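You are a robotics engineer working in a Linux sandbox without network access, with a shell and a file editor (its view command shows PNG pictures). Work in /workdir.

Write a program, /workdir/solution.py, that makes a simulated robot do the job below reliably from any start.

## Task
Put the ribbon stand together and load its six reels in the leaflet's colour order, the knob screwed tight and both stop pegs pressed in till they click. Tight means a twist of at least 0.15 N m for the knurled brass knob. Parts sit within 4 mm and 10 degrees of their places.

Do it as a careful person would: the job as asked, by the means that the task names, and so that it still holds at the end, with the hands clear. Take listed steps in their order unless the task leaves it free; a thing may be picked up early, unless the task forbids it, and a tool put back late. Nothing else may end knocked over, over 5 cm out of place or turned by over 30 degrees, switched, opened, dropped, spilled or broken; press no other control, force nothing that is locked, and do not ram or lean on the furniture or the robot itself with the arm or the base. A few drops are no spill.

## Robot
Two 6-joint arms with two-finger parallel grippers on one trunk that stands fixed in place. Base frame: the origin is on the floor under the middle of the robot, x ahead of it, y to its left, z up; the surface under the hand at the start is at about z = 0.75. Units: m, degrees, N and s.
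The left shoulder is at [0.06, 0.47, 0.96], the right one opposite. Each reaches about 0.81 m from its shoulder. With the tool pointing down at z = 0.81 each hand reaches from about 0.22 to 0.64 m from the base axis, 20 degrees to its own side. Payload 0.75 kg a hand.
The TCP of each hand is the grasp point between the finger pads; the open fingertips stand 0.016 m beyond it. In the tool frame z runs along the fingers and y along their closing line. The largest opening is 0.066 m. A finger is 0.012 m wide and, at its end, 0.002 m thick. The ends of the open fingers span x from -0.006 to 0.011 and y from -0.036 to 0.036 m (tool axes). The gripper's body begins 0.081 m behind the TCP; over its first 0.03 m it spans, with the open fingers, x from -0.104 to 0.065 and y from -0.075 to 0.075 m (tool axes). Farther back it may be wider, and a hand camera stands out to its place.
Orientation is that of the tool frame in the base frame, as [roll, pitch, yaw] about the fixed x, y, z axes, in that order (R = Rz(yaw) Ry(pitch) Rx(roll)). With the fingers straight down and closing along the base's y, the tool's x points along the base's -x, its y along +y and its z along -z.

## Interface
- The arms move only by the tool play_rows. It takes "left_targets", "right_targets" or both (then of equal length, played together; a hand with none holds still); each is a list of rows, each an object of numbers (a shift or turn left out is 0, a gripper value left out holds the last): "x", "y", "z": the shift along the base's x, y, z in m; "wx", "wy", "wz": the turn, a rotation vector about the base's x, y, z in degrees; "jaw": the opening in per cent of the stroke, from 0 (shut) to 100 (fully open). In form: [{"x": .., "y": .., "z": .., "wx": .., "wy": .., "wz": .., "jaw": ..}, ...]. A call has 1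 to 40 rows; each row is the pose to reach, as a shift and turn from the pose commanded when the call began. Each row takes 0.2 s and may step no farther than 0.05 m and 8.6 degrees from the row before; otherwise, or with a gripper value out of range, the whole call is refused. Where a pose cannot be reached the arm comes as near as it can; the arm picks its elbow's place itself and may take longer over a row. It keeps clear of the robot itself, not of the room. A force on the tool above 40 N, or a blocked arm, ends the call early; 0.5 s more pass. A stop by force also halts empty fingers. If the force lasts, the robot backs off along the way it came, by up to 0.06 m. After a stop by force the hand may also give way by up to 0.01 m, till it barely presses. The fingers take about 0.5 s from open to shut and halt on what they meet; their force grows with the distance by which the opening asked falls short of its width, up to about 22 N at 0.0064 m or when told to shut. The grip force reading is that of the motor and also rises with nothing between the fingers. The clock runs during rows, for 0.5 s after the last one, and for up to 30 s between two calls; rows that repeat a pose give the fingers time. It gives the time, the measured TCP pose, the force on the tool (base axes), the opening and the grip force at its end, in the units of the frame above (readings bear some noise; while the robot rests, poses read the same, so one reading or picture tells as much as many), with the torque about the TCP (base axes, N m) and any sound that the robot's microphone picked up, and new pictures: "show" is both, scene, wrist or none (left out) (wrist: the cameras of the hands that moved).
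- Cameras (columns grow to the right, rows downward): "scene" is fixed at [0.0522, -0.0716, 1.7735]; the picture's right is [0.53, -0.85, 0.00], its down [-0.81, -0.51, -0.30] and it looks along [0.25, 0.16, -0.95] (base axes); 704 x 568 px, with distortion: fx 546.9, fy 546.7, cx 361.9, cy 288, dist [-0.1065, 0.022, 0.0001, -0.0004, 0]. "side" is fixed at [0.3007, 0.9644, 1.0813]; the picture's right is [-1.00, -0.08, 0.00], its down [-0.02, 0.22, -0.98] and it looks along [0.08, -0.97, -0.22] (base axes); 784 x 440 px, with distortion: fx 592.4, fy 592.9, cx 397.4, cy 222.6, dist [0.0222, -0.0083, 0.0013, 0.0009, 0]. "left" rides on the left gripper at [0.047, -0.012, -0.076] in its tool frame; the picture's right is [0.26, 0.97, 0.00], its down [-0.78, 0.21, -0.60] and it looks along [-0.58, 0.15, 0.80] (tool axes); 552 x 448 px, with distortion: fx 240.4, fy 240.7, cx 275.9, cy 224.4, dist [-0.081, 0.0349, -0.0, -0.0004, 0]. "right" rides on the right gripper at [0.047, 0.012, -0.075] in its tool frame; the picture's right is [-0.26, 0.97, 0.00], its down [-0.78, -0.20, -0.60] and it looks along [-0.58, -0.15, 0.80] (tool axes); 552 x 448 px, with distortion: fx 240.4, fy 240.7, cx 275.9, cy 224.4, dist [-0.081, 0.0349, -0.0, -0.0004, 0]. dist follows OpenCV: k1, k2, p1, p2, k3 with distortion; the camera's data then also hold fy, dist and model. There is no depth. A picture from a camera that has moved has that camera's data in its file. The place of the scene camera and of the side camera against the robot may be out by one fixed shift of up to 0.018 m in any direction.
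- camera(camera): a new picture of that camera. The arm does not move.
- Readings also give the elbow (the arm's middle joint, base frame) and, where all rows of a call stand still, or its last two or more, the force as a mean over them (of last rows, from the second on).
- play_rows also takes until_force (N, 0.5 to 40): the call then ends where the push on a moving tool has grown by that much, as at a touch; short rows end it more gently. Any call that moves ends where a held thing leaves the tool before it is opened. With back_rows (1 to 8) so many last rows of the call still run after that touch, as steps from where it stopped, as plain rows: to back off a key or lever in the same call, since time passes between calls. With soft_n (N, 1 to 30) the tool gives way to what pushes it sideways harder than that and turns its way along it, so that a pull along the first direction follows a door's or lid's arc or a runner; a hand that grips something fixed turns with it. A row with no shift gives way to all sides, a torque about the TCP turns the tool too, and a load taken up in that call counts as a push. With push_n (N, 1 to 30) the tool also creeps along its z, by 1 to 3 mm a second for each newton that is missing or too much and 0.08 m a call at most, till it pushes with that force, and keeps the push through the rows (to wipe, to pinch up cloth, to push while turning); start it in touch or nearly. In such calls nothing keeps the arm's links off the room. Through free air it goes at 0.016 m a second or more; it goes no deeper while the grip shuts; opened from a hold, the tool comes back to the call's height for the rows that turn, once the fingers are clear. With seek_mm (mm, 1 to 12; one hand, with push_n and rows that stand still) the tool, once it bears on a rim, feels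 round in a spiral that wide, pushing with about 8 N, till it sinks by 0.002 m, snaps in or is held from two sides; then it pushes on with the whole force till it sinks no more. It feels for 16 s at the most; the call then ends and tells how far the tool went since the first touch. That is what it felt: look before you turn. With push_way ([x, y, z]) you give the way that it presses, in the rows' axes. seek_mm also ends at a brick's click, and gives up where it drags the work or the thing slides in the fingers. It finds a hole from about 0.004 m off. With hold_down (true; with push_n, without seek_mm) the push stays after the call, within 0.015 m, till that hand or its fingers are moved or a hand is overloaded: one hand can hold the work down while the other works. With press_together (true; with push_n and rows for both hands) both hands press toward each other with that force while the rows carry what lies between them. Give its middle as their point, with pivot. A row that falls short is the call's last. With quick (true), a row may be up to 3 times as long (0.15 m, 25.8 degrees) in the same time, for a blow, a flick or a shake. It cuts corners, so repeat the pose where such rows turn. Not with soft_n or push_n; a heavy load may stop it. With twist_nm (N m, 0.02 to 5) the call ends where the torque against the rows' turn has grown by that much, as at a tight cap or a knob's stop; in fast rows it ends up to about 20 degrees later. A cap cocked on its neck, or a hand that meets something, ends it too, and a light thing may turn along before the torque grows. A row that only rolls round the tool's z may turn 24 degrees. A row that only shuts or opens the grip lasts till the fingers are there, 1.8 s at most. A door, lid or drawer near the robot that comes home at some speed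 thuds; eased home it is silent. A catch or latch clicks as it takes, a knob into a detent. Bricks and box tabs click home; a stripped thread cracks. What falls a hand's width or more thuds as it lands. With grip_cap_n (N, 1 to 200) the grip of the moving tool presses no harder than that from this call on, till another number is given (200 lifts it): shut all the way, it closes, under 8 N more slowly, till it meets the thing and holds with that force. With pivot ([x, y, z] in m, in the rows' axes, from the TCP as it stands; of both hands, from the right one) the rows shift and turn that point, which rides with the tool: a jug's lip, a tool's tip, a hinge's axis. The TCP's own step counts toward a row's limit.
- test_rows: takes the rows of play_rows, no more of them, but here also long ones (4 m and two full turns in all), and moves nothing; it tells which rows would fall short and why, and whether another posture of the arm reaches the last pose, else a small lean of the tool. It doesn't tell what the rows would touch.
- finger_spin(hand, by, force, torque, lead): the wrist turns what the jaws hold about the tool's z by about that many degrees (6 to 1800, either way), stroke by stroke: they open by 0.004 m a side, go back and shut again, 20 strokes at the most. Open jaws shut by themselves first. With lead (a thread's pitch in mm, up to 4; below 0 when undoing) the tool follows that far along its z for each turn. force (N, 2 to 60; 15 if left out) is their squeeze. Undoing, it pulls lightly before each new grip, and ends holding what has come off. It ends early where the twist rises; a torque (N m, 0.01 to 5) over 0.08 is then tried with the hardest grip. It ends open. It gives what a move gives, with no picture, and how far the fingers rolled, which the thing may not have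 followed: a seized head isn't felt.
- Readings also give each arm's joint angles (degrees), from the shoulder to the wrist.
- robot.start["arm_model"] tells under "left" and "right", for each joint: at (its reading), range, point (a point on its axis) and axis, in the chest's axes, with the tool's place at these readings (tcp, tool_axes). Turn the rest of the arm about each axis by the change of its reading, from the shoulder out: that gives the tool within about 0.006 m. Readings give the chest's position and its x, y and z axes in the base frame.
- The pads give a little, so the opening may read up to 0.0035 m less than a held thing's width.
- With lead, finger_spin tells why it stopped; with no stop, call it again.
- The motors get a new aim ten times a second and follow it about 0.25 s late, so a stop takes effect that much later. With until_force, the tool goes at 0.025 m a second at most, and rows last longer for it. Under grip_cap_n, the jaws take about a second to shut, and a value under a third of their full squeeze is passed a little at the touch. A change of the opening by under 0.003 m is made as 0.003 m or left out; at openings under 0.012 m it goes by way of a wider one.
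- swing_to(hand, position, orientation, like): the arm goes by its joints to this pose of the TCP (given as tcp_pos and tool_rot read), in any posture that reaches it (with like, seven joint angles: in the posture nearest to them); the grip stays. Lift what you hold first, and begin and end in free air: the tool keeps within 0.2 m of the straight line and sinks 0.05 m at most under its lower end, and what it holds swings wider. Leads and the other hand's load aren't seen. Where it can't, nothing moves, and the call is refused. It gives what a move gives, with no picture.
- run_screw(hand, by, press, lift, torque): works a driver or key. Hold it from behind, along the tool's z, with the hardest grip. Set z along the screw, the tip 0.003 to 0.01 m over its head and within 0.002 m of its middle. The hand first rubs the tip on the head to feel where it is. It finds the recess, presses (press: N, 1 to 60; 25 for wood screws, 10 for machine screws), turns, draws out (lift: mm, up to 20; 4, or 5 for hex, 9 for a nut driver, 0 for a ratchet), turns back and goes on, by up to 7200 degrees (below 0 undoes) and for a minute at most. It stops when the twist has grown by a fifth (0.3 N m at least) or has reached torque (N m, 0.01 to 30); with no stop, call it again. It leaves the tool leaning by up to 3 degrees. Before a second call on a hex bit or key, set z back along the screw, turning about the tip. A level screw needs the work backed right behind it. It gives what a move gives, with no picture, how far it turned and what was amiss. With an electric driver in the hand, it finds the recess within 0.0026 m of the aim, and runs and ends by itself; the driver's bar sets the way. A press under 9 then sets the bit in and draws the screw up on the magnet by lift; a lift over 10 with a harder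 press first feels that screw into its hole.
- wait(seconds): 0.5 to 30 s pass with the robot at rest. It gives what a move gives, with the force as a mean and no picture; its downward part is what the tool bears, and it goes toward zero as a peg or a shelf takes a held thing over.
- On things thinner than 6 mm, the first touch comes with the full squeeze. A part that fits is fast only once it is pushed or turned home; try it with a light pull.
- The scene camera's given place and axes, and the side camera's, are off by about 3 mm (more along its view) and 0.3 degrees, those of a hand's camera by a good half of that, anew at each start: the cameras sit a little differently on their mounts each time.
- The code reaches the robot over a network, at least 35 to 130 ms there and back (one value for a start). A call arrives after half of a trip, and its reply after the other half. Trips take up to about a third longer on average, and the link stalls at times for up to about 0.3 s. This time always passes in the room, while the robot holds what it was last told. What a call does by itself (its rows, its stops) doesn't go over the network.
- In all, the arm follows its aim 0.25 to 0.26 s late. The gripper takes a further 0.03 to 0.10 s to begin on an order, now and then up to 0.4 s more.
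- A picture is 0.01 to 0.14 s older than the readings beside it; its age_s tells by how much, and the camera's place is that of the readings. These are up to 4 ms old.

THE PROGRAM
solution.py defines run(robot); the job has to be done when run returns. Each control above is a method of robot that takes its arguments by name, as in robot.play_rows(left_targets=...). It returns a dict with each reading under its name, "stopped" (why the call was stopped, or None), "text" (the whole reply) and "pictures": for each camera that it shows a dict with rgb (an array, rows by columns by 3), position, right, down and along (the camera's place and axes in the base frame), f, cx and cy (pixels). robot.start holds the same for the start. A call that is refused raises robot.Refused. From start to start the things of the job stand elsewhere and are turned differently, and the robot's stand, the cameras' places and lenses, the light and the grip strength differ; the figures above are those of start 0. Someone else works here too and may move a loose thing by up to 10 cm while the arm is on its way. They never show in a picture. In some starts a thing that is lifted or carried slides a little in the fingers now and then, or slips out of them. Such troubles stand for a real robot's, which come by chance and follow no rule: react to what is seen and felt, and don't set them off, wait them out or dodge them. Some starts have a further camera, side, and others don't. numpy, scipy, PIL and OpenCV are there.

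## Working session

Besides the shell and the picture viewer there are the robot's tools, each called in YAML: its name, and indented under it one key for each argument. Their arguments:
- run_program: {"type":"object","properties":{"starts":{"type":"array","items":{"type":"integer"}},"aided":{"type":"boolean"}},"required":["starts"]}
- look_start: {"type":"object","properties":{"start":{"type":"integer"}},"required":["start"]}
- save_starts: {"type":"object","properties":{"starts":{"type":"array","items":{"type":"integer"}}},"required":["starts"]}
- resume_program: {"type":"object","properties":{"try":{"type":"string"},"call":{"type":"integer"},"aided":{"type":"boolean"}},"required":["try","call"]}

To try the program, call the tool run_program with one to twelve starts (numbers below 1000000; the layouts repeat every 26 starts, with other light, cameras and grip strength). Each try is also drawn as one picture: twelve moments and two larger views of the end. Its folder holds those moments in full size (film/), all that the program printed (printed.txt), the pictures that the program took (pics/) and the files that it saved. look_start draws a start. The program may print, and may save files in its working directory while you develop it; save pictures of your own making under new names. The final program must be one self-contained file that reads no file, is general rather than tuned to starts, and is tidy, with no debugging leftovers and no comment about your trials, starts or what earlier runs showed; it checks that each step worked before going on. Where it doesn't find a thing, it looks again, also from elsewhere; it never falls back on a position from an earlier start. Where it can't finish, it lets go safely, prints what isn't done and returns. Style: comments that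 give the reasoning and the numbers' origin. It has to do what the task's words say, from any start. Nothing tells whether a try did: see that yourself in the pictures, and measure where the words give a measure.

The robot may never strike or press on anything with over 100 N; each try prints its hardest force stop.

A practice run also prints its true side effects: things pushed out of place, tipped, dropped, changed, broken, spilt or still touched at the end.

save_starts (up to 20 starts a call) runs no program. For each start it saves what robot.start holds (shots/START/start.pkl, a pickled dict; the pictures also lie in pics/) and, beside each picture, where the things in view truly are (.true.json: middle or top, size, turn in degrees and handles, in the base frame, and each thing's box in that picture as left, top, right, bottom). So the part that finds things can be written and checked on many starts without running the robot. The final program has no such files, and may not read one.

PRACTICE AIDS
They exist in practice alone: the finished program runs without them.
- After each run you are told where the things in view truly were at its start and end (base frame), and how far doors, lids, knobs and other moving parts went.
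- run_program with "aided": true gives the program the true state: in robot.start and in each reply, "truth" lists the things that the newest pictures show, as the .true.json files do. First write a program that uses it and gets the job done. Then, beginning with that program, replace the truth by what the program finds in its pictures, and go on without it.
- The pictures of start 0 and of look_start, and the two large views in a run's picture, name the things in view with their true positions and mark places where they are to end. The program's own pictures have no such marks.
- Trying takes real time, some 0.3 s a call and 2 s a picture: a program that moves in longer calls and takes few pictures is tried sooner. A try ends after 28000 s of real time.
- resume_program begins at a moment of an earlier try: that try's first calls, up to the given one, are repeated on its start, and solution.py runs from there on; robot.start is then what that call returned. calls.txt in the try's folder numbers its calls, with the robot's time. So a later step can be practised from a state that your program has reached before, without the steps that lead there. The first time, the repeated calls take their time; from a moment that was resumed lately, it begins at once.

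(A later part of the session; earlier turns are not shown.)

```bash
cd /workdir; cat exp/lab.py exp/e5.py; cat runs/008_start14/printed.txt; cat dev/shots.py dev/lib.py dev/mont.py dev/build.sh
```

```text
import pickle,time,os
np.set_printoptions(precision=2,suppress=True,linewidth=200)
class LabCell:
    def __init__(s,robot):
        s.robot=robot; s.arms={}; s.n=0; s.shots=[]; s.sight=[]; s.reply=robot.start
        s.arms={h:Arm(s,h) for h in SIDE}
        if os.path.exists('/workdir/v/state.pkl') and robot.start['t']>0:
            st=pickle.load(open('/workdir/v/state.pkl','rb'))
            for h,a in s.arms.items(): a.offset,a.mount=st[h]
            s.W=st['W']; s.truth=st['truth']
            for a in s.arms.values(): a.resume()
        else:
            s.truth=robot.start['truth']; s.W={}
            for t in s.truth:
                n=t['name']
                if 'yaw' not in t: continue
                if n=='stop peg': n='peg2' if 'peg1' in s.W else 'peg1'
                elif 'reel' in n: n=n.split()[0]
                elif 'knob' in n: n='knob'
                elif 'base' in n: n='stand'
                s.W[n]=pose(rot_z(t['yaw']),t['centre'])
            s.W['stand'][2,3]=TABLE
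    def state(s): pickle.dump({**{h:(a.offset,a.mount) for h,a in s.arms.items()},'W':s.W,'truth':s.truth},open('state.pkl','wb'))
    def call(s,m,**kw):
        r=getattr(s.robot,m)(**kw); s.n+=1
        if 'left_tcp_pos' in r:
            s.reply=r
            for a in s.arms.values(): a.read(r)
        extra=[l for l in r['text'].split('\n') if not l.startswith(('t:','left_','right_','chest','left joints','right joints','taken'))]
        if extra or r['stopped']: print(f'  [{s.n} {m}]',r['stopped'],extra)
        return r
    def obst(s,skip=()):
        B=[(pose(None,(0.5,0,0.25)),(1,2,0.5)),(pose(None,(-0.013,0,0.433)),(0.2,0.6,0.4))]
        for n,T in s.W.items():
            if n in skip: continue
            if n=='stand': B+=[(T@pose(None,(0,0,0.01)),(0.1,0.05,0.01)),(T@pose(None,(0,0,0.07)),(0.012,0.017,0.072))]
            elif n=='cross bar': B.append((T,(0.113,0.01,0.008)))
            elif n=='peg block': B.append((T,(0.04,0.015,0.008)))
            elif n=='ribbon stand leaflet': B.append((T@pose(rot((54,0,0)))@pose(None,(0,0,-0.02)),(0.21,0.164,0.02)))
            elif n in('knob','peg1','peg2'): B.append((pose(None,T[:3,3]),(0.012,0.012,0.008)))
            elif n in ('red','green','blue','pink','purple','yellow'): B.append((T,(0.025,0.025,0.012)))
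        return Obstacles(B)
    def go(s,a,T,skip=(),**kw):
        q=a.posture(T); assert q is not None,('unreachable',inverse(a.hand,T))
        a.travel(q,s.obst(skip),**kw)
    def park(s,a): a.travel(vec(-20,-15,100,0,85,0),s.obst())
    def note(s,tag,P,items):
        s.shots.append((tag,P.rgb.astype(np.uint8),{k:v for k,v in P.__dict__.items() if k not in('rgb','soft')},items))
    def save(s): pickle.dump([(t,rgb,d,[(sh.__dict__,X) for sh,X in it]) for t,rgb,d,it in s.shots],open('shots.pkl','wb')); s.state()
    def see(s,a,shape,W,spread,reach=20,screens=(),P=None,tag=''):
        P=P or a.look(); X0=inv(P.place)@W
        F=max((fit_shape(P,shape,X,spread,(8,6,4,3,2,2),screens,prior=X0) for X in (slide_search(P,shape,X0,reach,screens,3) if reach else [X0])),key=lambda f:f.amount)
        V=P.place@F.X; s.note(tag,P,[(shape,F.X),*screens]); s.P=P; s.F=F
        print(f'{s.n} see {tag} share {F.share:.2f} n {F.amount:.0f} off',(V[:3,3]-W[:3,3])*1000,rotvec(V[:3,:3]@W[:3,:3].T))
        return V
    def calibrate(s,a):
        sg=SIDE[a.hand]; S=s.W['stand']; pics=[]; obs=[]; sh=stand_shape()
        out=bearing(S[:3,3]-shoulder(a.hand))
        for back,tilt,td,yaw in ((0.08,20,0,0),(0.16,55,-35*sg,-20*sg),(0.12,40,30*sg,70*sg)):
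            T=tool(S[:3,3]+(0,0,0.2)-back*heading(out+td),out+yaw,tilt,out+td)
            s.go(a,T); P=a.look(); pics.append(P); a.find_mount(pics); P.place=a.tool()@a.mount
            s.see(a,sh,S,vec(6,6,6,.03,.03,.03),50,P=P,tag='cal'); obs.append((P.q,s.F.X))
            def res(o): 
                r=[]
                for q,X in obs:
                    V=forward(a.hand,q+o)[0]@a.mount@X; r+=[*((V[:3,3]-S[:3,3])/0.002),*(rotvec(V[:3,:3]@S[:3,:3].T)/0.4)]
                return np.r_[r,o/3]
            a.offset=least_squares(res,a.offset).x
        print(a.hand,'offset',a.offset,'res',res(a.offset),'mount',(a.mount-a.given_mount)[:3,3]*1000)
def tool(p,yaw=0,tilt=0,tdir=0,at=(0,0,0)):
    """tool x points to heading yaw+180; fingers tilt toward heading tdir; tool point `at` lies at p"""
    R=rot(np.cross(-UP,heading(tdir))*tilt)@rot_z(yaw)@np.diag([-1.,1,-1])
    return pose(R,np.array(p)-R@np.array(at))
def run(robot):
    c=LabCell(robot)
    try: job(c,c.arms['left'],c.arms['right'])
    finally: c.save()
def job(c,L,R):
    c.park(R); c.calibrate(L); c.park(L); c.calibrate(R); c.park(R); print('n',c.n)
    B=c.W['cross bar']; yaw=bearing(B[:3,0]); yaw=yaw if abs(wrap(yaw+90))<90 else yaw+180
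    at=(0.004,0,0.015)
    c.go(L,tool(B[:3,3]+(0,0,0.05),yaw,at=at),jaw=0.04)
    for h in (0.02,0.0):
        B=c.see(L,BAR,B,vec(1,1.5,5,.01,.01,.005),tag='bar'); yaw=bearing(B[:3,0]); yaw=yaw if abs(wrap(yaw+90))<90 else yaw+180
        T=tool(B[:3,3]+(0,0,h),yaw,at=at); L.settle(T); print(c.n,'gap',gap(L.tool(),T),L.bias)
    B=c.see(L,BAR,B,vec(1,1.5,5,.01,.01,.005),tag='bar')
    L.set_jaw(0,4); print('w',L.width,L.grip); H=inv(L.tool())@B
    L.glide(shifted(L.tool(),(0,0,0.04)))
    B=c.see(L,BAR,L.tool()@H,vec(2,8,2,.004,.002,.003),tag='held'); H=inv(L.tool())@B; print('H',H[:3,3]*1000,rotvec(H[:3,:3]))
    S=c.W['stand']; sh=stand_shape()
    flip=pose(rot_z(0 if S[:3,0]@B[:3,0]>0 else 180))
    goal=lambda h:S@pose(None,(0,0,STUD_TOP+0.008+h))@flip@inv(H)
    L.glide(shifted(L.tool(),(0,0,0.14)),0.02)
    c.go(L,goal(0.025),skip=['cross bar'])
    for h in (0.010,0.003,0.002,0.002):
        P=L.look(); B=c.see(L,BAR,L.tool()@H,vec(2,8,2,.004,.002,.003),0,P=P,tag='held'); H=inv(L.tool())@B
        S=c.see(L,sh,S,vec(1.5,1.5,3,.01,.01,.005),10,[(BAR,c.F.X)],P,tag='stand'); print('  rel',(inv(S)@B)[:3,3]*1000,rotvec((inv(S)@B@flip)[:3,:3]),'H',H[:3,3]*1000)
        L.settle(goal(h),0.0005); print(c.n,'gap',gap(L.tool(),goal(h)))
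    for h in (-0.003,-0.008,-0.016,-0.026):
        L.glide(goal(h),0.003,free=False); print(c.n,'lag',(L.tool()-goal(h))[:3,3]*1000,c.reply['left_ft_force'])
        P=L.look(); B=c.see(L,BAR,L.tool()@H,vec(2,8,2,.004,.002,.003),0,P=P,tag='held')
        S2=c.see(L,sh,S,vec(1.5,1.5,3,.01,.01,.005),10,[(BAR,c.F.X)],P,tag='stand'); print('  rel',(inv(S2)@B)[:3,3]*1000,rotvec((inv(S2)@B@flip)[:3,:3]))
    L.set_jaw(0.035); L.glide(shifted(L.tool(),(0,0,0.04)),jaw=0.05)
    c.see(L,stand_shape(True),S,vec(1.5,1.5,3,.01,.01,.005),10,tag='done')
3 see cal share 0.68 n 300 off [ 3.72 -1.79 -2.89] [ 1.99  0.4  -5.02]
5 see cal share 0.93 n 178 off [ -6.74   5.45 -18.85] [ 2.97 -0.13  0.9 ]
8 see cal share 0.75 n 331 off [-1.2   1.22  0.99] [-0.69  0.36 -0.97]
left offset [ 0.15 -1.6   1.44 -0.21 -0.37  5.84] res [ 0.98  0.89  0.97  0.89  3.7   0.54  0.13 -2.74 -1.39  2.04 -1.64  0.4   0.25  0.82  0.56 -1.54  0.74 -1.75  0.05 -0.53  0.48 -0.07 -0.12  1.95] mount [1.45 1.3  5.66]
12 see cal share 0.73 n 314 off [13.06 -1.94 -3.61] [-2.55 -3.54  1.29]
14 see cal share 0.87 n 214 off [ 4.28 -1.05 -3.81] [-1.01 -0.58 -0.9 ]
16 see cal share 0.72 n 312 off [-3.21 -1.98 -1.1 ] [-0.4   0.77  0.68]
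right offset [-1.45 -0.8   0.06  4.41  1.3  -0.8 ] res [ 0.41 -0.3   0.66 -1.59  0.07 -1.22  0.33  1.56  0.06 -1.7  -0.42 -0.26 -0.4  -0.23  0.31 -0.58  1.34  0.87 -0.48 -0.27  0.02  1.47  0.43 -0.27] mount [1.14 1.2  1.26]
n 18
21 see bar share 1.00 n 202 off [ 1.53  0.13 -1.11] [-1.04 -0.63 -0.37]
25 gap (0.000896470875413465, 0.31056955113883883) [-0.18 -0.24 -0.05  0.42  0.18 -0.44]
26 see bar share 0.97 n 200 off [-0.41 -0.09  0.81] [ 0.08 -0.31 -0.02]
30 gap (0.002545559089471035, 0.13388217633941704) [-0.09  0.04  0.08  0.59  0.36 -0.42]
31 see bar share 0.97 n 197 off [-0.09 -0.16  0.76] [ 0.09 -0.17 -0.01]
w 0.0191 31.9
34 see held share 0.95 n 193 off [ 6.3  -1.6   0.01] [-0.22 -0.46  0.18]
H [ 3.2   2.96 15.99] [ -0.02 179.5   -2.63]
37 see held share 0.88 n 180 off [ 0.03 -0.4  -0.78] [-0.33  0.51 -0.1 ]
37 see stand share 0.95 n 201 off [ 3.75 -0.19  1.53] [ 0.91 -0.66  0.26]
  rel [ -5.06  -3.04 166.59] [-1.31 -1.25 -0.86] H [ 2.79  2.99 16.76]
41 gap (0.0022451639590302074, 0.2371098821588002)
42 see held share 0.89 n 181 off [-0.02  0.16  0.29] [ 0.12 -0.06 -0.01]
42 see stand share 0.93 n 200 off [ 0.54 -0.35  0.76] [-0.15 -0.04 -0.  ]
  rel [ -0.74   0.62 157.99] [ 0.09  0.16 -0.11] H [ 2.96  2.98 16.48]
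46 gap (0.0019821163074678254, 0.4202443629879643)
47 see held share 0.90 n 184 off [-0.    0.02 -0.06] [-0.05  0.21 -0.01]
47 see stand share 0.96 n 206 off [-0.37 -0.09  0.18] [-0.81 -0.02 -0.15]
  rel [ -1.09   1.34 148.64] [0.05 1.14 0.32] H [ 2.97  2.98 16.54]
51 gap (0.0004967285829348598, 0.20364958224522586)
52 see held share 0.89 n 182 off [-0.04  0.12  0.24] [0.12 0.08 0.03]
52 see stand share 0.97 n 212 off [-0.02 -0.16 -0.12] [-0.03  0.25 -0.01]
  rel [ -0.9    0.09 148.88] [0.02 0.36 0.05] H [ 3.1   2.94 16.3 ]
56 gap (0.0014791865838084443, 0.19363040836814932)
57 lag [-1.65  0.16 -9.61] [9.4, -12.8, 4.0]
58 see held share 0.91 n 185 off [ 0.06 -0.33 -0.34] [-0.1  -0.58 -0.01]
58 see stand share 0.94 n 220 off [-0.27  0.05  0.01] [ 0.03 -0.06 -0.05]
  rel [ -0.74  -0.87 133.03] [ 0.18  0.12 -0.07]
59 lag [-1.08 -0.14 -5.3 ] [-12.4, 13.5, -2.6]
60 see held share 0.91 n 186 off [ 0.02 -0.14 -0.18] [-0.08 -0.31 -0.  ]
60 see stand share 0.91 n 215 off [-0.43 -0.07  0.02] [ 0.25  0.33 -0.  ]
  rel [ -1.47  -1.04 132.7 ] [ 0.46 -0.11 -0.11]
61 lag [-0.64 -0.24 -2.3 ] [8.5, -13.8, 11.8]
62 see held share 0.83 n 169 off [ 0.06 -0.16 -0.5 ] [-0.26 -0.09 -0.03]
62 see stand share 0.85 n 213 off [-0.17  0.05 -0.32] [-0.06 -0.26 -0.12]
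  rel [ -0.69   0.6  127.59] [-0.15  0.01 -0.03]
63 lag [-0.92 -0.    7.44] [6.8, -9.1, 17.8]
64 see held share 0.83 n 168 off [ 0.09 -1.25 -0.28] [ 0.2  -0.12  0.04]
64 see stand share 0.86 n 225 off [-0.33 -0.01  0.06] [ 0.05  0.38 -0.09]
  rel [  0.13  -0.69 127.25] [ 1.09 -0.3   0.03]
67 see done share 0.90 n 453 off [-0.13  0.17  0.91] [-0.34  0.03 -0.18]
from lib import *
def load(run):
    out=[]
    for tag,rgb,d,items in pickle.load(open(glob.glob(f'/workdir/runs/{run}*/shots.pkl')[0],'rb')):
        P=Picture.__new__(Picture); P.__dict__.update(d); P.rgb=rgb.astype(np.float32); P.soft=cv2.GaussianBlur(P.rgb,(0,0),0.7)
        it=[]
        for sd,X in items:
            s=Shape(1); s.__dict__.update(sd); it.append((s,X))
        out.append((tag,P,it))
    return out
if __name__=='__main__':
    S=load(sys.argv[1])
    if len(sys.argv)==2: print([(i,s[0]) for i,s in enumerate(S)]); sys.exit()
    idx=[int(i) for i in sys.argv[2].split(',')]; zoom=float(sys.argv[3]) if len(sys.argv)>3 else 1.5
    box=[int(v) for v in sys.argv[4].split(',')] if len(sys.argv)>4 else (100,0,452,280)
    ims=[]
    for i in idx:
        tag,P,it=S[i]; P.rgb=255*(P.rgb/255)**0.75
        e=cv2.morphologyEx(P.hidden.astype(np.uint8),cv2.MORPH_GRADIENT,np.ones((2,2)))>0; P.rgb[e]=0.6*P.rgb[e]+0.4*vec(255,0,0)
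        ims.append(overlay(P,it,zoom,box))
    mont(ims,min(len(ims),max(1,1700//ims[0].shape[1])),'/workdir/v/a.png',1,[f'{i} {S[i][0]}' for i in idx])
import sys,pickle,glob,json,time
sys.path.insert(0,'/workdir/dev')
from mont import mont
for f in sorted(glob.glob('/workdir/src/[a-y]_*.py')): exec(compile(open(f).read(),f,'exec'))
np.set_printoptions(precision=4,suppress=True,linewidth=200)
def overlay(pic,items,zoom=2,box=None):
    im=cv2.resize(pic.rgb.astype(np.uint8)[:,:,::-1],None,fx=zoom,fy=zoom,interpolation=cv2.INTER_CUBIC)
    allp=[]
    for k,(sh,X) in enumerate(items):
        _,px,n,st,w=visible_edges(pic,sh,X,[i for j,i in enumerate(items) if j!=k])
        allp.append(px)
        for p,s in zip(px,st):
            q=np.rint((p+0.5)*zoom-0.5).astype(int)
            cv2.circle(im,tuple(map(int,q)),1 if zoom>2.5 else 0,(0,255,0) if s.any() else (255,255,0),-1)
    if box=='auto':
        p=np.vstack(allp); 
        if len(p)==0: return im
        lo=np.maximum(p.min(0)-10,0);hi=p.max(0)+10; box=[*lo,*hi]
    if box is not None:
        b=(np.array(box)*zoom).astype(int); im=im[b[1]:b[3],b[0]:b[2]]
    return im
def handlog(run):
    out=[];last=None
    for tag,r in pickle.load(open(f'/workdir/runs/{run}/log.pkl','rb')):
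        if 'left_tcp_pos' in r: last=r
        for c,p in (r.get('pictures') or {}).items():
            out.append((tag,c,p,last,r.get('truth')))
    return out
def readT(r,h): return pose(Rotation.from_euler('xyz',r[h+'_tool_rot'],degrees=True).as_matrix(),r[h+'_tcp_pos'])
def darkmask(P):
    m=(P.soft.max(2)<55)&(P.soft.max(2)-P.soft.min(2)<9)
    m=cv2.morphologyEx(m.astype(np.uint8),cv2.MORPH_OPEN,np.ones((7,7)))
    n,lab=cv2.connectedComponents(m); keep=np.unique(lab[-60:]); m=np.isin(lab,keep[keep>0]).astype(np.uint8)
    P.hidden=cv2.dilate(m,np.ones((9,9)))>0
def score(P,S,X,screens=()):
    pts,px,n,st,w=visible_edges(P,S,X,screens)
    if len(pts)<3: return 0,1e-9
    r,l=edge_profiles(P,px,n,st,np.array([-.5,0,.5])); c=np.maximum(r[:,1],0)/(l[:,1]+20)
    return (w*c/(c+0.1)).sum(),w.sum()
def calib(make,D,views,names,spread,rounds=2,stepmm=0.25,span=6):
    for it in range(rounds):
        for k in names:
            vals=D[k]+np.arange(-span,span+1)*stepmm*1e-3/(it+1); sc=[]
            for v in vals:
                S=make({**D,k:v}); a=np.array([score(P,S,fit_shape(P,S,X,spread,(2,)).X) for P,X in views]); sc.append(a[:,0].sum()/a[:,1].sum())
            D[k]=float(vals[np.argmax(ndimage.gaussian_filter1d(np.array(sc),0.8,mode='nearest'))])
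            S=make(D); views[:]=[(P,fit_shape(P,S,X,spread,(3,2)).X) for P,X in views]
        print({k:round(v*1000,2) for k,v in D.items()})
    return D
import sys,cv2,numpy as np
def mont(ims,cols,out,scale=1,labels=None):
    ims=[cv2.resize(i,None,fx=scale,fy=scale,interpolation=cv2.INTER_CUBIC if scale>1 else cv2.INTER_AREA) if scale!=1 else i.copy() for i in ims]
    h=max(i.shape[0] for i in ims);w=max(i.shape[1] for i in ims)
    rows=(len(ims)+cols-1)//cols
    M=np.zeros((rows*h,cols*w,3),np.uint8)
    for k,i in enumerate(ims):
        r,c=divmod(k,cols);M[r*h:r*h+i.shape[0],c*w:c*w+i.shape[1]]=i
        if labels: cv2.putText(M,str(labels[k]),(c*w+3,r*h+15),cv2.FONT_HERSHEY_SIMPLEX,0.5,(0,255,255),1,cv2.LINE_AA)
    cv2.imwrite(out,M)
#!/bin/bash
cd /workdir
if [ -n "$1" ]; then cat src/[a-y]_*.py "$@" > solution.py; else cat src/[a-z]_*.py > solution.py; fi
python3 -m py_compile solution.py && wc -l solution.py
```

```bash
cd /workdir; python3 dev/shots.py 008; python3 dev/shots.py 008 17,19,21,23,25,26 1.6 100,0,452,280; ls runs/008_start14 runs/008_start14/film; sed -n 18,70p runs/008_start14/calls.txt | cut -c1-250
```

```text
[(0, 'cal'), (1, 'cal'), (2, 'cal'), (3, 'cal'), (4, 'cal'), (5, 'cal'), (6, 'bar'), (7, 'bar'), (8, 'bar'), (9, 'held'), (10, 'held'), (11, 'stand'), (12, 'held'), (13, 'stand'), (14, 'held'), (15, 'stand'), (16, 'held'), (17, 'stand'), (18, 'held'), (19, 'stand'), (20, 'held'), (21, 'stand'), (22, 'held'), (23, 'stand'), (24, 'held'), (25, 'stand'), (26, 'done')]
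runs/008_start14:
calls.txt
film
film.png
pics
printed.txt
shots.pkl
solution.py
state.pkl

runs/008_start14/film:
00_0s.png
01_7s.png
02_22s.png
03_27s.png
04_36s.png
05_47s.png
06_52s.png
07_65s.png
08_70s.png
09_76s.png
10_88s.png
11_90s.png
18 42.0 s play_rows
19 46.7 s play_rows
20 47.5 s play_rows
21 47.5 s camera
22 49.1 s play_rows
23 50.1 s play_rows
24 51.0 s play_rows
25 52.0 s play_rows
26 52.0 s camera
27 53.4 s play_rows
28 54.4 s play_rows
29 55.3 s play_rows
30 56.2 s play_rows
31 56.3 s camera
32 57.9 s play_rows
33 59.9 s play_rows
34 59.9 s camera
35 62.4 s play_rows
36 64.9 s play_rows
37 65.0 s camera
38 66.2 s play_rows
39 67.2 s play_rows
40 68.1 s play_rows
41 69.0 s play_rows
42 69.1 s camera
43 70.4 s play_rows
44 71.3 s play_rows
45 72.2 s play_rows
46 73.2 s play_rows
47 73.2 s camera
48 74.3 s play_rows
49 75.2 s play_rows
50 76.2 s play_rows
51 77.1 s play_rows
52 77.1 s camera
53 78.2 s play_rows
54 79.2 s play_rows
55 80.1 s play_rows
56 81.0 s play_rows
57 82.2 s play_rows
58 82.2 s camera
59 83.5 s play_rows
60 83.5 s camera
61 84.8 s play_rows
62 84.8 s camera
63 86.3 s play_rows
64 86.3 s camera
65 87.8 s play_rows
66 89.8 s play_rows
67 89.9 s camera
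```

View /workdir/v/a.png

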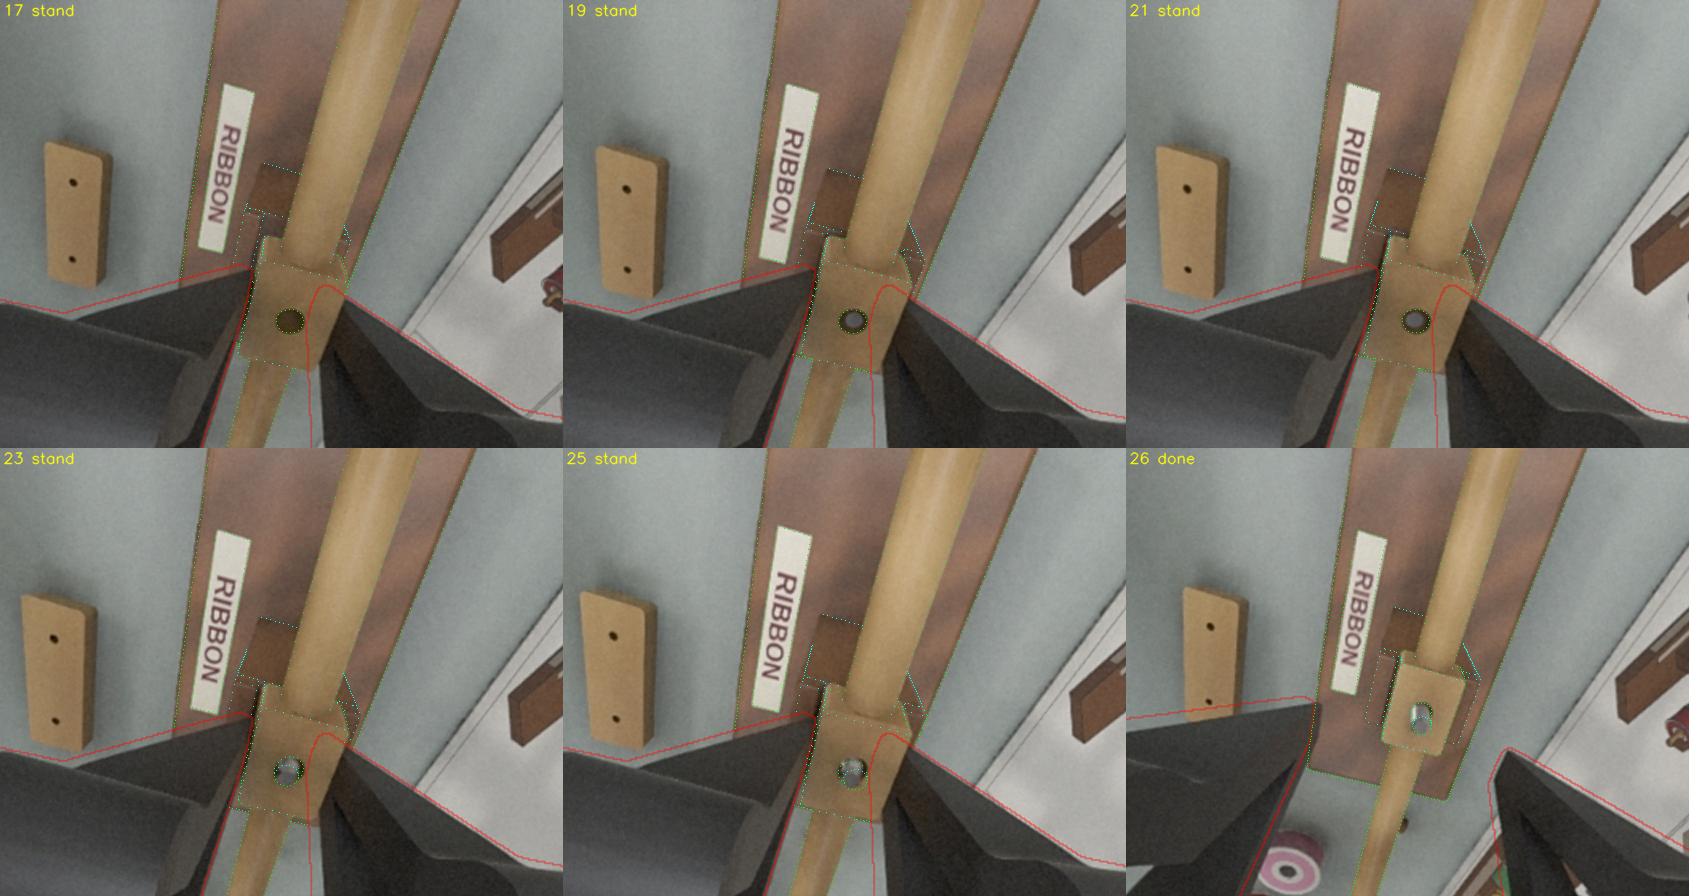

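View /workdir/runs/008_start14/film.png

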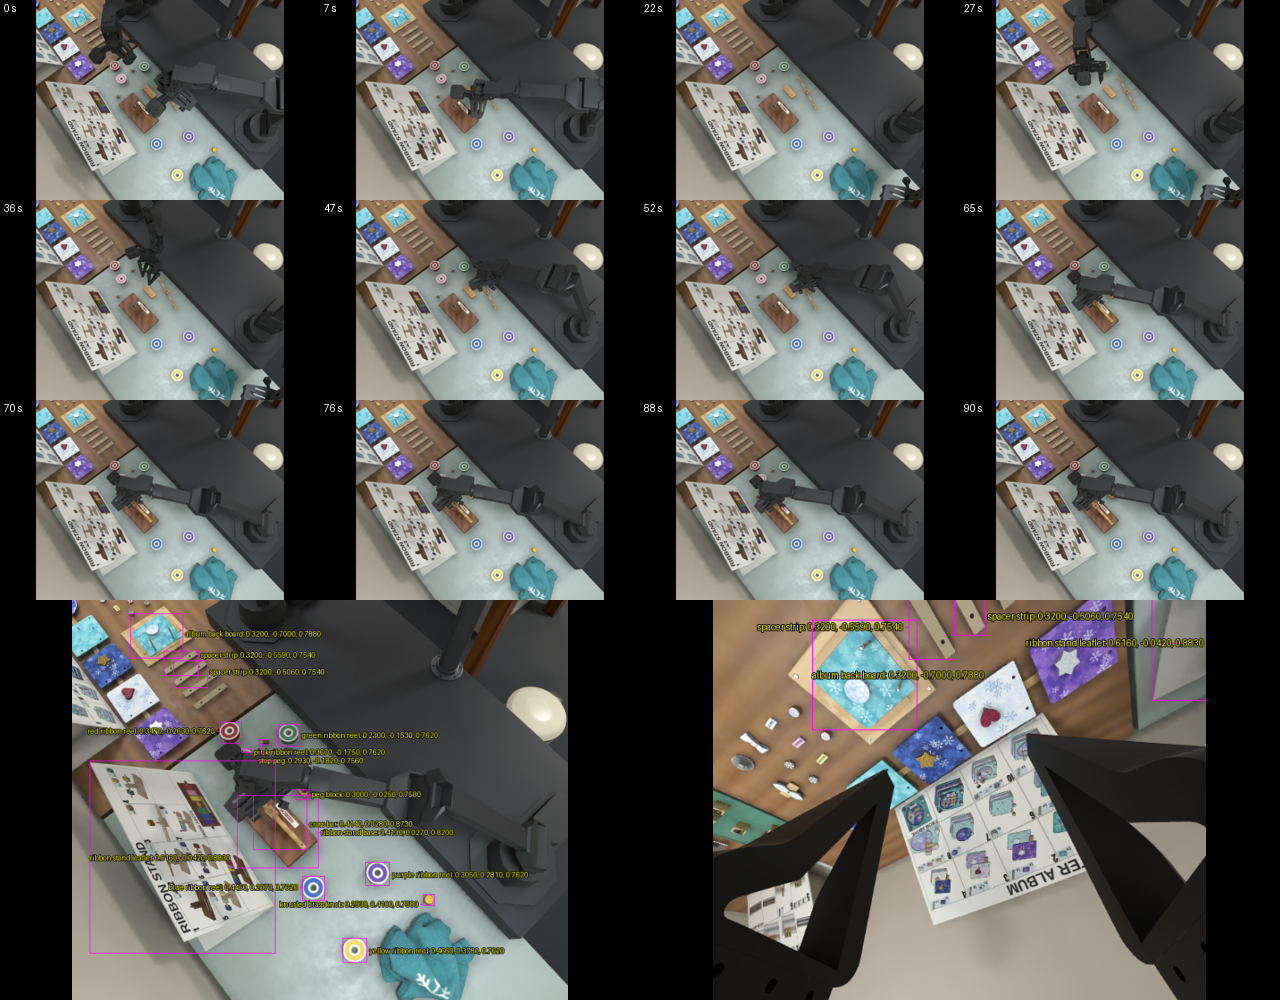

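View /workdir/start0/pics/000_scene.png

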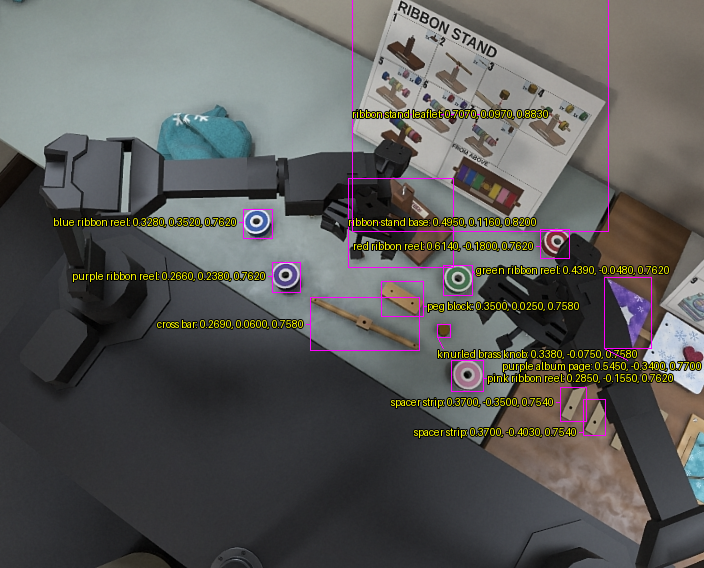

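```bash
cd /workdir; cat exp/e3.py exp/e4.py dev/a_e3b.py dev/a_e4.py; python3 dev/a_e3b.py | head -120
```

```text
def run(robot):
    L=Lab(robot); rng=np.random.default_rng(1)
    b=[t for t in robot.start['truth'] if t['name']=='ribbon stand base'][0]; c=np.array(b['centre']); c[2]=0
    for h,o in (('left','right'),('right','left')):
        s=SIDE[h]
        L.jmove(o,tool((0.25,-0.5*s,1.05),0),tag='park')
        T=tool(c+(-0.02,0.04*s,0.94),0,20,-50*s)
        L.jmove(h,T)
        e=Rotation.from_matrix(T[:3,:3]).as_euler('xyz',degrees=True)
        r=L.rec('swing',robot.swing_to(hand=h,position=list(map(float,T[:3,3])),orientation=list(map(float,e))))
        q0=min(inverse(h,T),key=lambda q:norm(q-L.q(h))); cmd=[T]
        def goq(qs,tag,**kw):
            Ts=[forward(h,q)[0] for q in qs]
            r=L.rec(tag,robot.play_rows(**{h+'_targets':L.rows(cmd[0],Ts)},**kw)); cmd[0]=Ts[-1]; r['qcmd']=qs[-1]; r['hand']=h
            if r['stopped']: print(tag,r['stopped'])
        for j in range(6):
            d=np.eye(6)[j]
            for a in ((2.5,2,1.5,1,0.5,0,-2.5,0) if h=='left' else (2.5,-2.5,0)):
                goq([q0+a*d]*3 if a!=-2.5 else [q0,q0+a*d,q0+a*d,q0+a*d],f'j{j}',show='wrist' if abs(a)==2.5 else 'none')
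        n=0
        while n<11:
            tilt=rng.uniform(0,75); td=rng.uniform(-130,10)*s
            T=tool(c+(0,0,0.94-0.0005*tilt)-heading(td)*(0.02+0.0015*tilt),td+rng.choice([0,0,180])+rng.uniform(-40,40),tilt,td)
            sol=inverse(h,T,8)
            if not sol: continue
            q=min(sol,key=lambda q:norm(q-L.q(h)))
            if q[4]<15 or forward(h,q)[2][0]>c[0]+0.05: continue
            hi=shifted(cmd[0],(0,0,0.05)); hi2=shifted(T,(0,0,0.05))
            if not inverse(h,hi) or not inverse(h,hi2): 
                if not inverse(h,hi2): continue
            via=[min(inverse(h,x),key=lambda a:norm(a-q)) for x in (cmd[0],hi,hi2,T) if inverse(h,x)]
            qs=[]
            for a,b_ in zip(via,via[1:]):
                m=int(max(np.abs(b_-a)[:3].sum()/4,np.abs(b_-a).sum()/8))+1
                qs+=[a+(b_-a)*k/m for k in range(1,m+1)]
            qs+=[qs[-1]]*2
            for i in range(0,len(qs),18): goq(qs[i:i+18],'pose',show='wrist' if i+18>=len(qs) else 'none')
            n+=1
        L.line(h,shifted(L.T(h),(0,0,0.05)))
    L.save()
def run(robot):
    L=Lab(robot); rng=np.random.default_rng(1)
    cmd={}
    def goq(qd,tag,jaw=None,**kw):
        rows={h+'_targets':L.rows(forward(h,cmd[h])[0],[forward(h,q)[0] for q in qs],jaw) for h,qs in qd.items()}
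        r=L.rec(tag,robot.play_rows(**rows,**kw))
        for h in qd: cmd[h]=qd[h][-1]
        r['qcmd']=dict(cmd)
        if r['stopped']: print(tag,r['stopped'])
    def to(qd,tag,hold=1,**kw):
        m=max(int(max(np.abs(q-cmd[h])[:3].sum()/4,np.abs(q-cmd[h]).sum()/8))+1 for h,q in qd.items())
        goq({h:[cmd[h]+(q-cmd[h])*min(k,m)/m for k in range(1,m+1+hold)] for h,q in qd.items()},tag,**kw)
    for h in SIDE:
        T=tool((0.33,0.3*SIDE[h],1.0),0); L.jmove(h,T)
        e=Rotation.from_matrix(T[:3,:3]).as_euler('xyz',degrees=True)
        L.rec('swing',robot.swing_to(hand=h,position=list(map(float,T[:3,3])),orientation=list(map(float,e)))); cmd[h]=inverse(h,T)[0]
    for q in ([20,-10,110,0,70,0],[35,10,95,20,60,20],[40,30,60,0,85,0],[38,48,35,0,92,0],[25,25,70,40,40,-30],[10,15,105,60,60,-60],[5,0,125,70,50,-60],[20,15,95,30,25,0]):
        q=np.array(q,float); d=vec(2,4,-3,3,3,3)
        to({h:q-d for h in SIDE},'via'); to({h:q for h in SIDE},'plus'); to({h:q-d for h in SIDE},'minus')
    q=vec(30,25,70,10,70,0); d=vec(1,1,-1,1,1,1)
    to({h:q-4*d for h in SIDE},'via'); to({h:q for h in SIDE},'plus')
    for k in range(1,15): to({h:q+0.15*k*d for h in SIDE},'small',hold=0)
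    L.rec('wait',robot.wait(seconds=1))['qcmd']=dict(cmd); L.rec('wait',robot.wait(seconds=4))['qcmd']=dict(cmd)
    q=q-2*d; to({h:q for h in SIDE},'minus')
    for k in range(1,12): to({h:q-0.15*k*d for h in SIDE},'small-',hold=0)
    to({'left':inverse('left',tool((0.30,0.30,0.84),0,25,180))[0],'right':inverse('right',tool((0.30,-0.1,0.86),0,25,180))[0]},'pose')
    for jaw in (100,70,40,20,0):
        goq({h:[cmd[h]]*3 for h in SIDE},f'jaw{jaw}',jaw=jaw,show='wrist'); print(jaw,L.last['left_grip_width'],L.last['left_grasp_force'])
    to({'left':inverse('left',tool((0.30,0.25,0.95),0))[0],'right':inverse('right',tool((0.36,-0.05,0.95),0))[0]},'pose',jaw=60)
    L.jmove('left',tool((0.36,0.14,0.93),-90,55,-90)); L.jmove('left',tool((0.36,0.06,0.93),-90,55,-90),tag='other',show='wrist')
    L.jmove('right',tool((0.36,-0.05,0.95),90)); L.pic('left','other')
    L.save()
from lib import *
W,data=pickle.load(open('v/e3.pkl','rb'))
def grav(h,q):
    # potential of hand (0.9kg at 0.08 from wrist), forearm (0.9 at mid), upper (1.0)
    def U(q):
        T,e,w=forward(h,q); return 9.81*(0.9*(w[2]+0.075*T[2,2]-0.01*T[2,0])+0.9*(e[2]+w[2])/2+1.0*e[2]*0.7)
    return np.array([(U(q+d*0.01)-U(q))/np.radians(0.01) for d in np.eye(6)])
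for h in SIDE:
  d=[x for x in data if x[1]==h and x[4]>0.6]
  G=[grav(h,x[2]) for x in d]; Sg=[np.sign(x[5]-x[2]) for x in d]
  for mode in ('off','off+grav','off+grav+play','all+tcp'):
    def res(p,show=False):
        out=[]
        for x,g,sg in zip(d,G,Sg):
            q=x[2]+p[:6]
            if mode!='off': q=q-p[6:12]*g
            if mode in('off+grav+play','all+tcp'): q=q-p[12:18]*sg
            T=forward(h,q)[0]
            if mode=='all+tcp': T=T@pose(rot(p[21:24]),p[24:27]/1000)
            Wp=pose(rot_z(p[18])@W[:3,:3],W[:3,3]+(p[19]/1000,p[20]/1000,0)); Tt=Wp@inv(x[3])
            out.append(np.r_[(Tt[:3,3]-T[:3,3])*1000,rotvec(Tt[:3,:3]@T[:3,:3].T)*3])
        if show: return np.array(out)
        return np.r_[np.ravel(out),p*0.05,p[18:21]*4]
    p=least_squares(res,np.zeros(27),loss='soft_l1').x; o=res(p,True)
    print(h,mode,'rms mm',o[:,:3].std(0).round(2),'deg',(o[:,3:].std(0)/3).round(2),'off',p[:6].round(2),'g',p[6:12].round(2),'play',p[12:18].round(2),p[21:].round(1))
from lib import *
run='007_start2'
log=pickle.load(open(f'runs/{run}/log.pkl','rb'))
def qread(r,h):
    q=np.delete(np.array(r[h+'_joint angles'],float),2); return min(inverse(h,readT(r,h),-6) or [q],key=lambda a:norm(a-q))
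np.set_printoptions(precision=2)
for tag,r in log:
    if tag in('plus','minus','small','small-','wait'):
        T,e,w=forward('left',r['qcmd']['left'])
        print(f'{tag:6}',*[' '.join(f'{v:5.2f}' for v in r['qcmd'][h]-qread(r,h))+' |' for h in SIDE],'r %.2f %.2f %.2f'%tuple(norm((p-shoulder('left'))[:2]) for p in (e,w,T[:3,3])) if tag=='plus' else '')
L=handlog(run); ims=[Picture(p).rgb.astype(np.uint8)[:,:,::-1] for tag,c,p,r,_ in L if (tag in('jaw100','jaw40','jaw0') and c=='left') or tag=='other']
mont([(255*(i/255.)**0.7).astype(np.uint8) for i in ims],3,'v/a.png')
print('----')
for h in SIDE:
  for t in ('small','small-'):
    R=[r for tag,r in log if tag==t]; e=np.mean([r['qcmd'][h]-qread(r,h) for r in R],0)
    d=np.array([(readT(r,h)[:3,3]-forward(h,r['qcmd'][h]-e)[0][:3,3])*1000 for r in R]); print(h,t,d.std(0),'steps',np.linalg.norm(np.diff([readT(r,h)[:3,3] for r in R],axis=0),axis=1)*1000)
    print(np.array([r[h+'_joint angles'] for r in R]).T[[0,1,3,5]])
ims=[]
for tag,c,p,r,_ in L:
    if tag in('jaw100','jaw70','jaw40') and c=='left':
        P=Picture(p); im=(255*(P.rgb[:,:,::-1]/255.)**0.6).astype(np.uint8); ims.append(im)
        print(tag,(inv(readT(r,c))@P.place)[:3,3],r['left_grip_width'])
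left off rms mm [1.55 2.43 0.7 ] deg [0.31 0.38 0.28] off [ 0.25 -0.03  0.07  0.08  0.39  5.63] g [ 0. -0. -0. -0. -0. -0.] play [ 0.  0.  0.  0. -0. -0.] [0. 0. 0. 0. 0. 0.]
left off+grav rms mm [1.42 2.63 0.67] deg [0.24 0.39 0.24] off [ 0.23 -0.15  2.2   0.24  0.38  5.42] g [ 0.    0.01 -0.51 -1.06 -0.35  7.42] play [-0.  0.  0.  0.  0.  0.] [0. 0. 0. 0. 0. 0.]
left off+grav+play rms mm [1.36 2.64 0.67] deg [0.23 0.4  0.24] off [ 0.23 -0.16  2.03  0.25  0.41  5.41] g [ 0.    0.01 -0.46 -1.   -0.41  7.14] play [-0.01 -0.01 -0.02 -0.05 -0.02 -0.06] [0. 0. 0. 0. 0. 0.]
left all+tcp rms mm [1.09 1.06 0.49] deg [0.16 0.39 0.23] off [-0.01  0.66 -1.95  0.22  0.33  2.78] g [-0.    0.01  0.45 -0.81 -1.46 11.05] play [ 0.    0.   -0.02 -0.03 -0.05 -0.07] [ 0.2 -0.2 -2.8  2.6 -1.3 -5.7]
right off rms mm [1.83 1.36 0.61] deg [0.33 0.7  0.2 ] off [-1.56 -0.61  0.67  4.79  0.48 -0.84] g [ 0.  0. -0.  0.  0. -0.] play [-0. -0.  0. -0. -0. -0.] [0. 0. 0. 0. 0. 0.]
right off+grav rms mm [2.17 0.33 0.65] deg [0.1  0.62 0.15] off [-1.62  3.82 -3.18  5.13  0.41 -0.45] g [ -0.    -0.49   0.98  -1.9   -0.46 -31.79] play [-0. -0.  0.  0.  0.  0.] [0. 0. 0. 0. 0. 0.]
right off+grav+play rms mm [2.07 0.31 0.61] deg [0.1  0.68 0.14] off [-1.64  1.43 -3.6   4.99  0.34 -0.56] g [  0.    -0.39   1.09  -0.75  -0.23 -28.01] play [-0.02  1.43 -0.04 -0.04  0.    0.04] [0. 0. 0. 0. 0. 0.]
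right all+tcp rms mm [0.91 0.29 0.45] deg [0.09 0.35 0.1 ] off [-1.45  0.4  -4.26  3.84  3.5  -0.3 ] g [-0.    0.24  0.09  2.23 -0.64 -0.05] play [-0.01  0.4  -0.07 -0.07 -0.01  0.11] [ -2.   -0.5  -0.3   4.   -4.5 -12.3]
```

```bash
cd /workdir; sed -e 's/min(inverse(h,readT(r,h),-6) or \[q\],key=lambda a:norm(a-q))/inverse(h,readT(r,h))/' dev/a_e4.py | head -9 > /tmp/a.py; cp /tmp/a.py dev/a_tmp.py; python3 dev/a_tmp.py; rm dev/a_tmp.py
```

```text
(no output)
```

```bash
cd /workdir; sed -e 's/min(inverse(h,readT(r,h),-6) or \[q\],key=lambda a:norm(a-q))/inverse(h,readT(r,h))/' dev/a_e4.py | head -10 > dev/a_tmp.py; python3 dev/a_tmp.py; rm dev/a_tmp.py
```

```text
plus    0.09  0.23 -0.97  0.14  0.34  0.33 |  0.32  0.12 -0.93  0.03  0.30  0.41 | r 0.01 0.30 0.34
minus  -0.13 -1.83  0.23 -0.20 -0.52 -0.18 | -0.11 -1.55  0.02 -0.16 -0.28  0.00 | 
plus    0.33 -0.10 -0.84  0.07  0.10  0.53 |  0.09 -0.31 -0.70  0.33  0.17  0.19 | r 0.11 0.40 0.46
minus  -0.37 -2.36  0.26  0.36 -0.54 -0.52 | -0.09 -2.32  0.24 -0.25 -0.47 -0.03 | 
plus    0.18 -0.02 -1.14 -0.01  0.46  0.18 |  0.09 -0.39 -0.57  0.18 -0.03  0.28 | r 0.20 0.50 0.52
minus  -0.19 -2.85  0.25 -0.08 -0.55 -0.38 | -0.18 -2.66  0.13 -0.21 -0.51 -0.15 | 
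plus    0.26 -0.51 -0.55  0.07  0.16  0.46 |  0.21 -0.61 -0.39 -0.03 -0.10  0.51 | r 0.26 0.56 0.58
minus  -0.15 -3.02 -0.03 -0.08 -0.19 -0.20 | -0.09 -3.04  0.09 -0.10 -0.19 -0.04 | 
plus    0.16 -0.16 -0.76  0.45 -0.00 -0.18 |  0.09 -0.16 -1.16  0.41  0.36  0.31 | r 0.18 0.48 0.63
minus  -0.11 -2.75 -0.13 -0.21 -0.24  0.10 | -0.15 -2.67  0.18  0.37 -0.42 -0.26 | 
plus    0.17 -0.06 -0.66  0.69  0.36 -0.23 |  0.28 -0.11 -0.81  0.49  0.15  0.41 | r 0.14 0.39 0.46
minus  -0.25 -2.12 -0.17 -0.13  0.14 -0.10 | -0.10 -2.29  0.23  0.25 -0.33 -0.16 | 
plus    0.09  0.14 -1.02 -0.06  0.55  0.58 |  0.22 -0.08 -0.63  0.65  0.03  0.02 | r 0.06 0.31 0.41
minus   0.04 -1.95  0.06  0.02 -0.59  0.01 | -0.14 -2.00  0.32  0.29 -0.33 -0.11 | 
plus    0.14 -0.04 -1.02 -0.03  0.27  0.17 |  0.31 -0.15 -0.95 -0.38 -0.03  0.83 | r 0.14 0.42 0.56
minus  -0.19 -2.47  0.02 -0.08 -0.45 -0.12 | -0.15 -2.35 -0.04 -0.11 -0.34  0.03 | 
plus    0.10 -0.28 -0.67  0.34  0.14  0.01 |  0.09 -0.25 -0.84  0.25  0.03  0.31 | r 0.18 0.48 0.53
small   0.06 -0.14 -0.83  0.53  0.33 -0.03 |  0.10 -0.23 -0.84  0.34  0.08  0.32 | 
small   0.11 -0.31 -0.63  0.39  0.08  0.05 |  0.13 -0.17 -1.00 -0.08  0.30  0.36 | 
small   0.04 -0.25 -0.58  0.49  0.07 -0.03 |  0.16  0.01 -1.16  0.10  0.45  0.38 | 
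small   0.20 -0.06 -0.82  0.16  0.30  0.10 |  0.07 -0.26 -0.84  0.21  0.10  0.22 | 
small   0.02 -0.11 -0.88  0.30  0.35 -0.19 |  0.08 -0.16 -0.91  0.31  0.26  0.15 | 
small   0.15 -0.30 -0.64  0.15 -0.02 -0.16 |  0.08  0.01 -1.16  0.38  0.51  0.20 | 
small   0.08 -0.15 -0.74  0.25  0.13 -0.21 |  0.19 -0.39 -0.67  0.14  0.02  0.21 | 
small   0.06  0.01 -0.95  0.44  0.35 -0.23 |  0.13 -0.37 -0.74  0.31  0.13  0.23 | 
small   0.16 -0.30 -0.62  0.14 -0.01  0.01 |  0.09 -0.20 -0.92 -0.09  0.29  0.17 | 
small   0.04 -0.12 -0.86  0.30  0.21  0.10 |  0.20 -0.17 -0.95  0.05  0.33  0.37 | 
small   0.11 -0.33 -0.55  0.15 -0.09  0.17 |  0.05 -0.37 -0.60  0.16 -0.01  0.13 | 
small   0.11 -0.29 -0.56  0.33 -0.05  0.14 |  0.01 -0.33 -0.56  0.35  0.02  0.05 | 
small   0.13 -0.36 -0.46  0.21 -0.16  0.08 |  0.15 -0.15 -0.79 -0.11  0.25  0.29 | 
small   0.05 -0.25 -0.61  0.40 -0.02 -0.02 |  0.17 -0.27 -0.74 -0.04  0.03  0.15 | 
wait    0.02 -0.30 -0.53  0.39 -0.07  0.06 |  0.14 -0.33 -0.62 -0.05 -0.04  0.21 | 
wait    0.00 -0.45 -0.31  0.29 -0.13  0.05 |  0.10 -0.37 -0.53 -0.03 -0.08  0.16 | 
minus  -0.13 -2.57 -0.17 -0.24 -0.13  0.08 | -0.26 -2.58  0.11 -0.00 -0.43 -0.47 | 
small- -0.05 -2.70 -0.03 -0.32 -0.31  0.03 | -0.13 -2.76  0.30 -0.12 -0.62 -0.37 | 
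small- -0.12 -2.67 -0.18 -0.31 -0.16  0.03 | -0.19 -2.49 -0.13 -0.13 -0.15 -0.30 | 
small- -0.09 -2.82  0.00 -0.41 -0.26  0.05 | -0.20 -2.63  0.00  0.09 -0.30 -0.36 | 
small- -0.01 -2.71 -0.04 -0.54 -0.32  0.22 | -0.21 -2.75  0.11  0.00 -0.36 -0.38 | 
small- -0.11 -2.64 -0.11 -0.02 -0.17  0.10 | -0.27 -2.67 -0.03 -0.01  0.04 -0.33 | 
small- -0.09 -2.74 -0.05 -0.19 -0.29  0.02 | -0.23 -2.74  0.12 -0.10 -0.22 -0.34 | 
small- -0.15 -2.81  0.12 -0.29 -0.45  0.04 | -0.20 -2.83  0.21 -0.00 -0.38 -0.31 | 
small- -0.03 -2.89  0.20 -0.41 -0.53  0.15 | -0.16 -2.88  0.24 -0.10 -0.43 -0.28 | 
small- -0.18 -2.63 -0.03  0.09 -0.30  0.07 | -0.17 -2.47 -0.16 -0.11 -0.11 -0.30 | 
small- -0.15 -2.75  0.06 -0.12 -0.36  0.12 | -0.27 -2.53 -0.16  0.03 -0.20 -0.42 | 
small- -0.32 -2.78  0.15  0.05 -0.35 -0.15 | -0.27 -2.66  0.04 -0.06 -0.42 -0.46 | 
```

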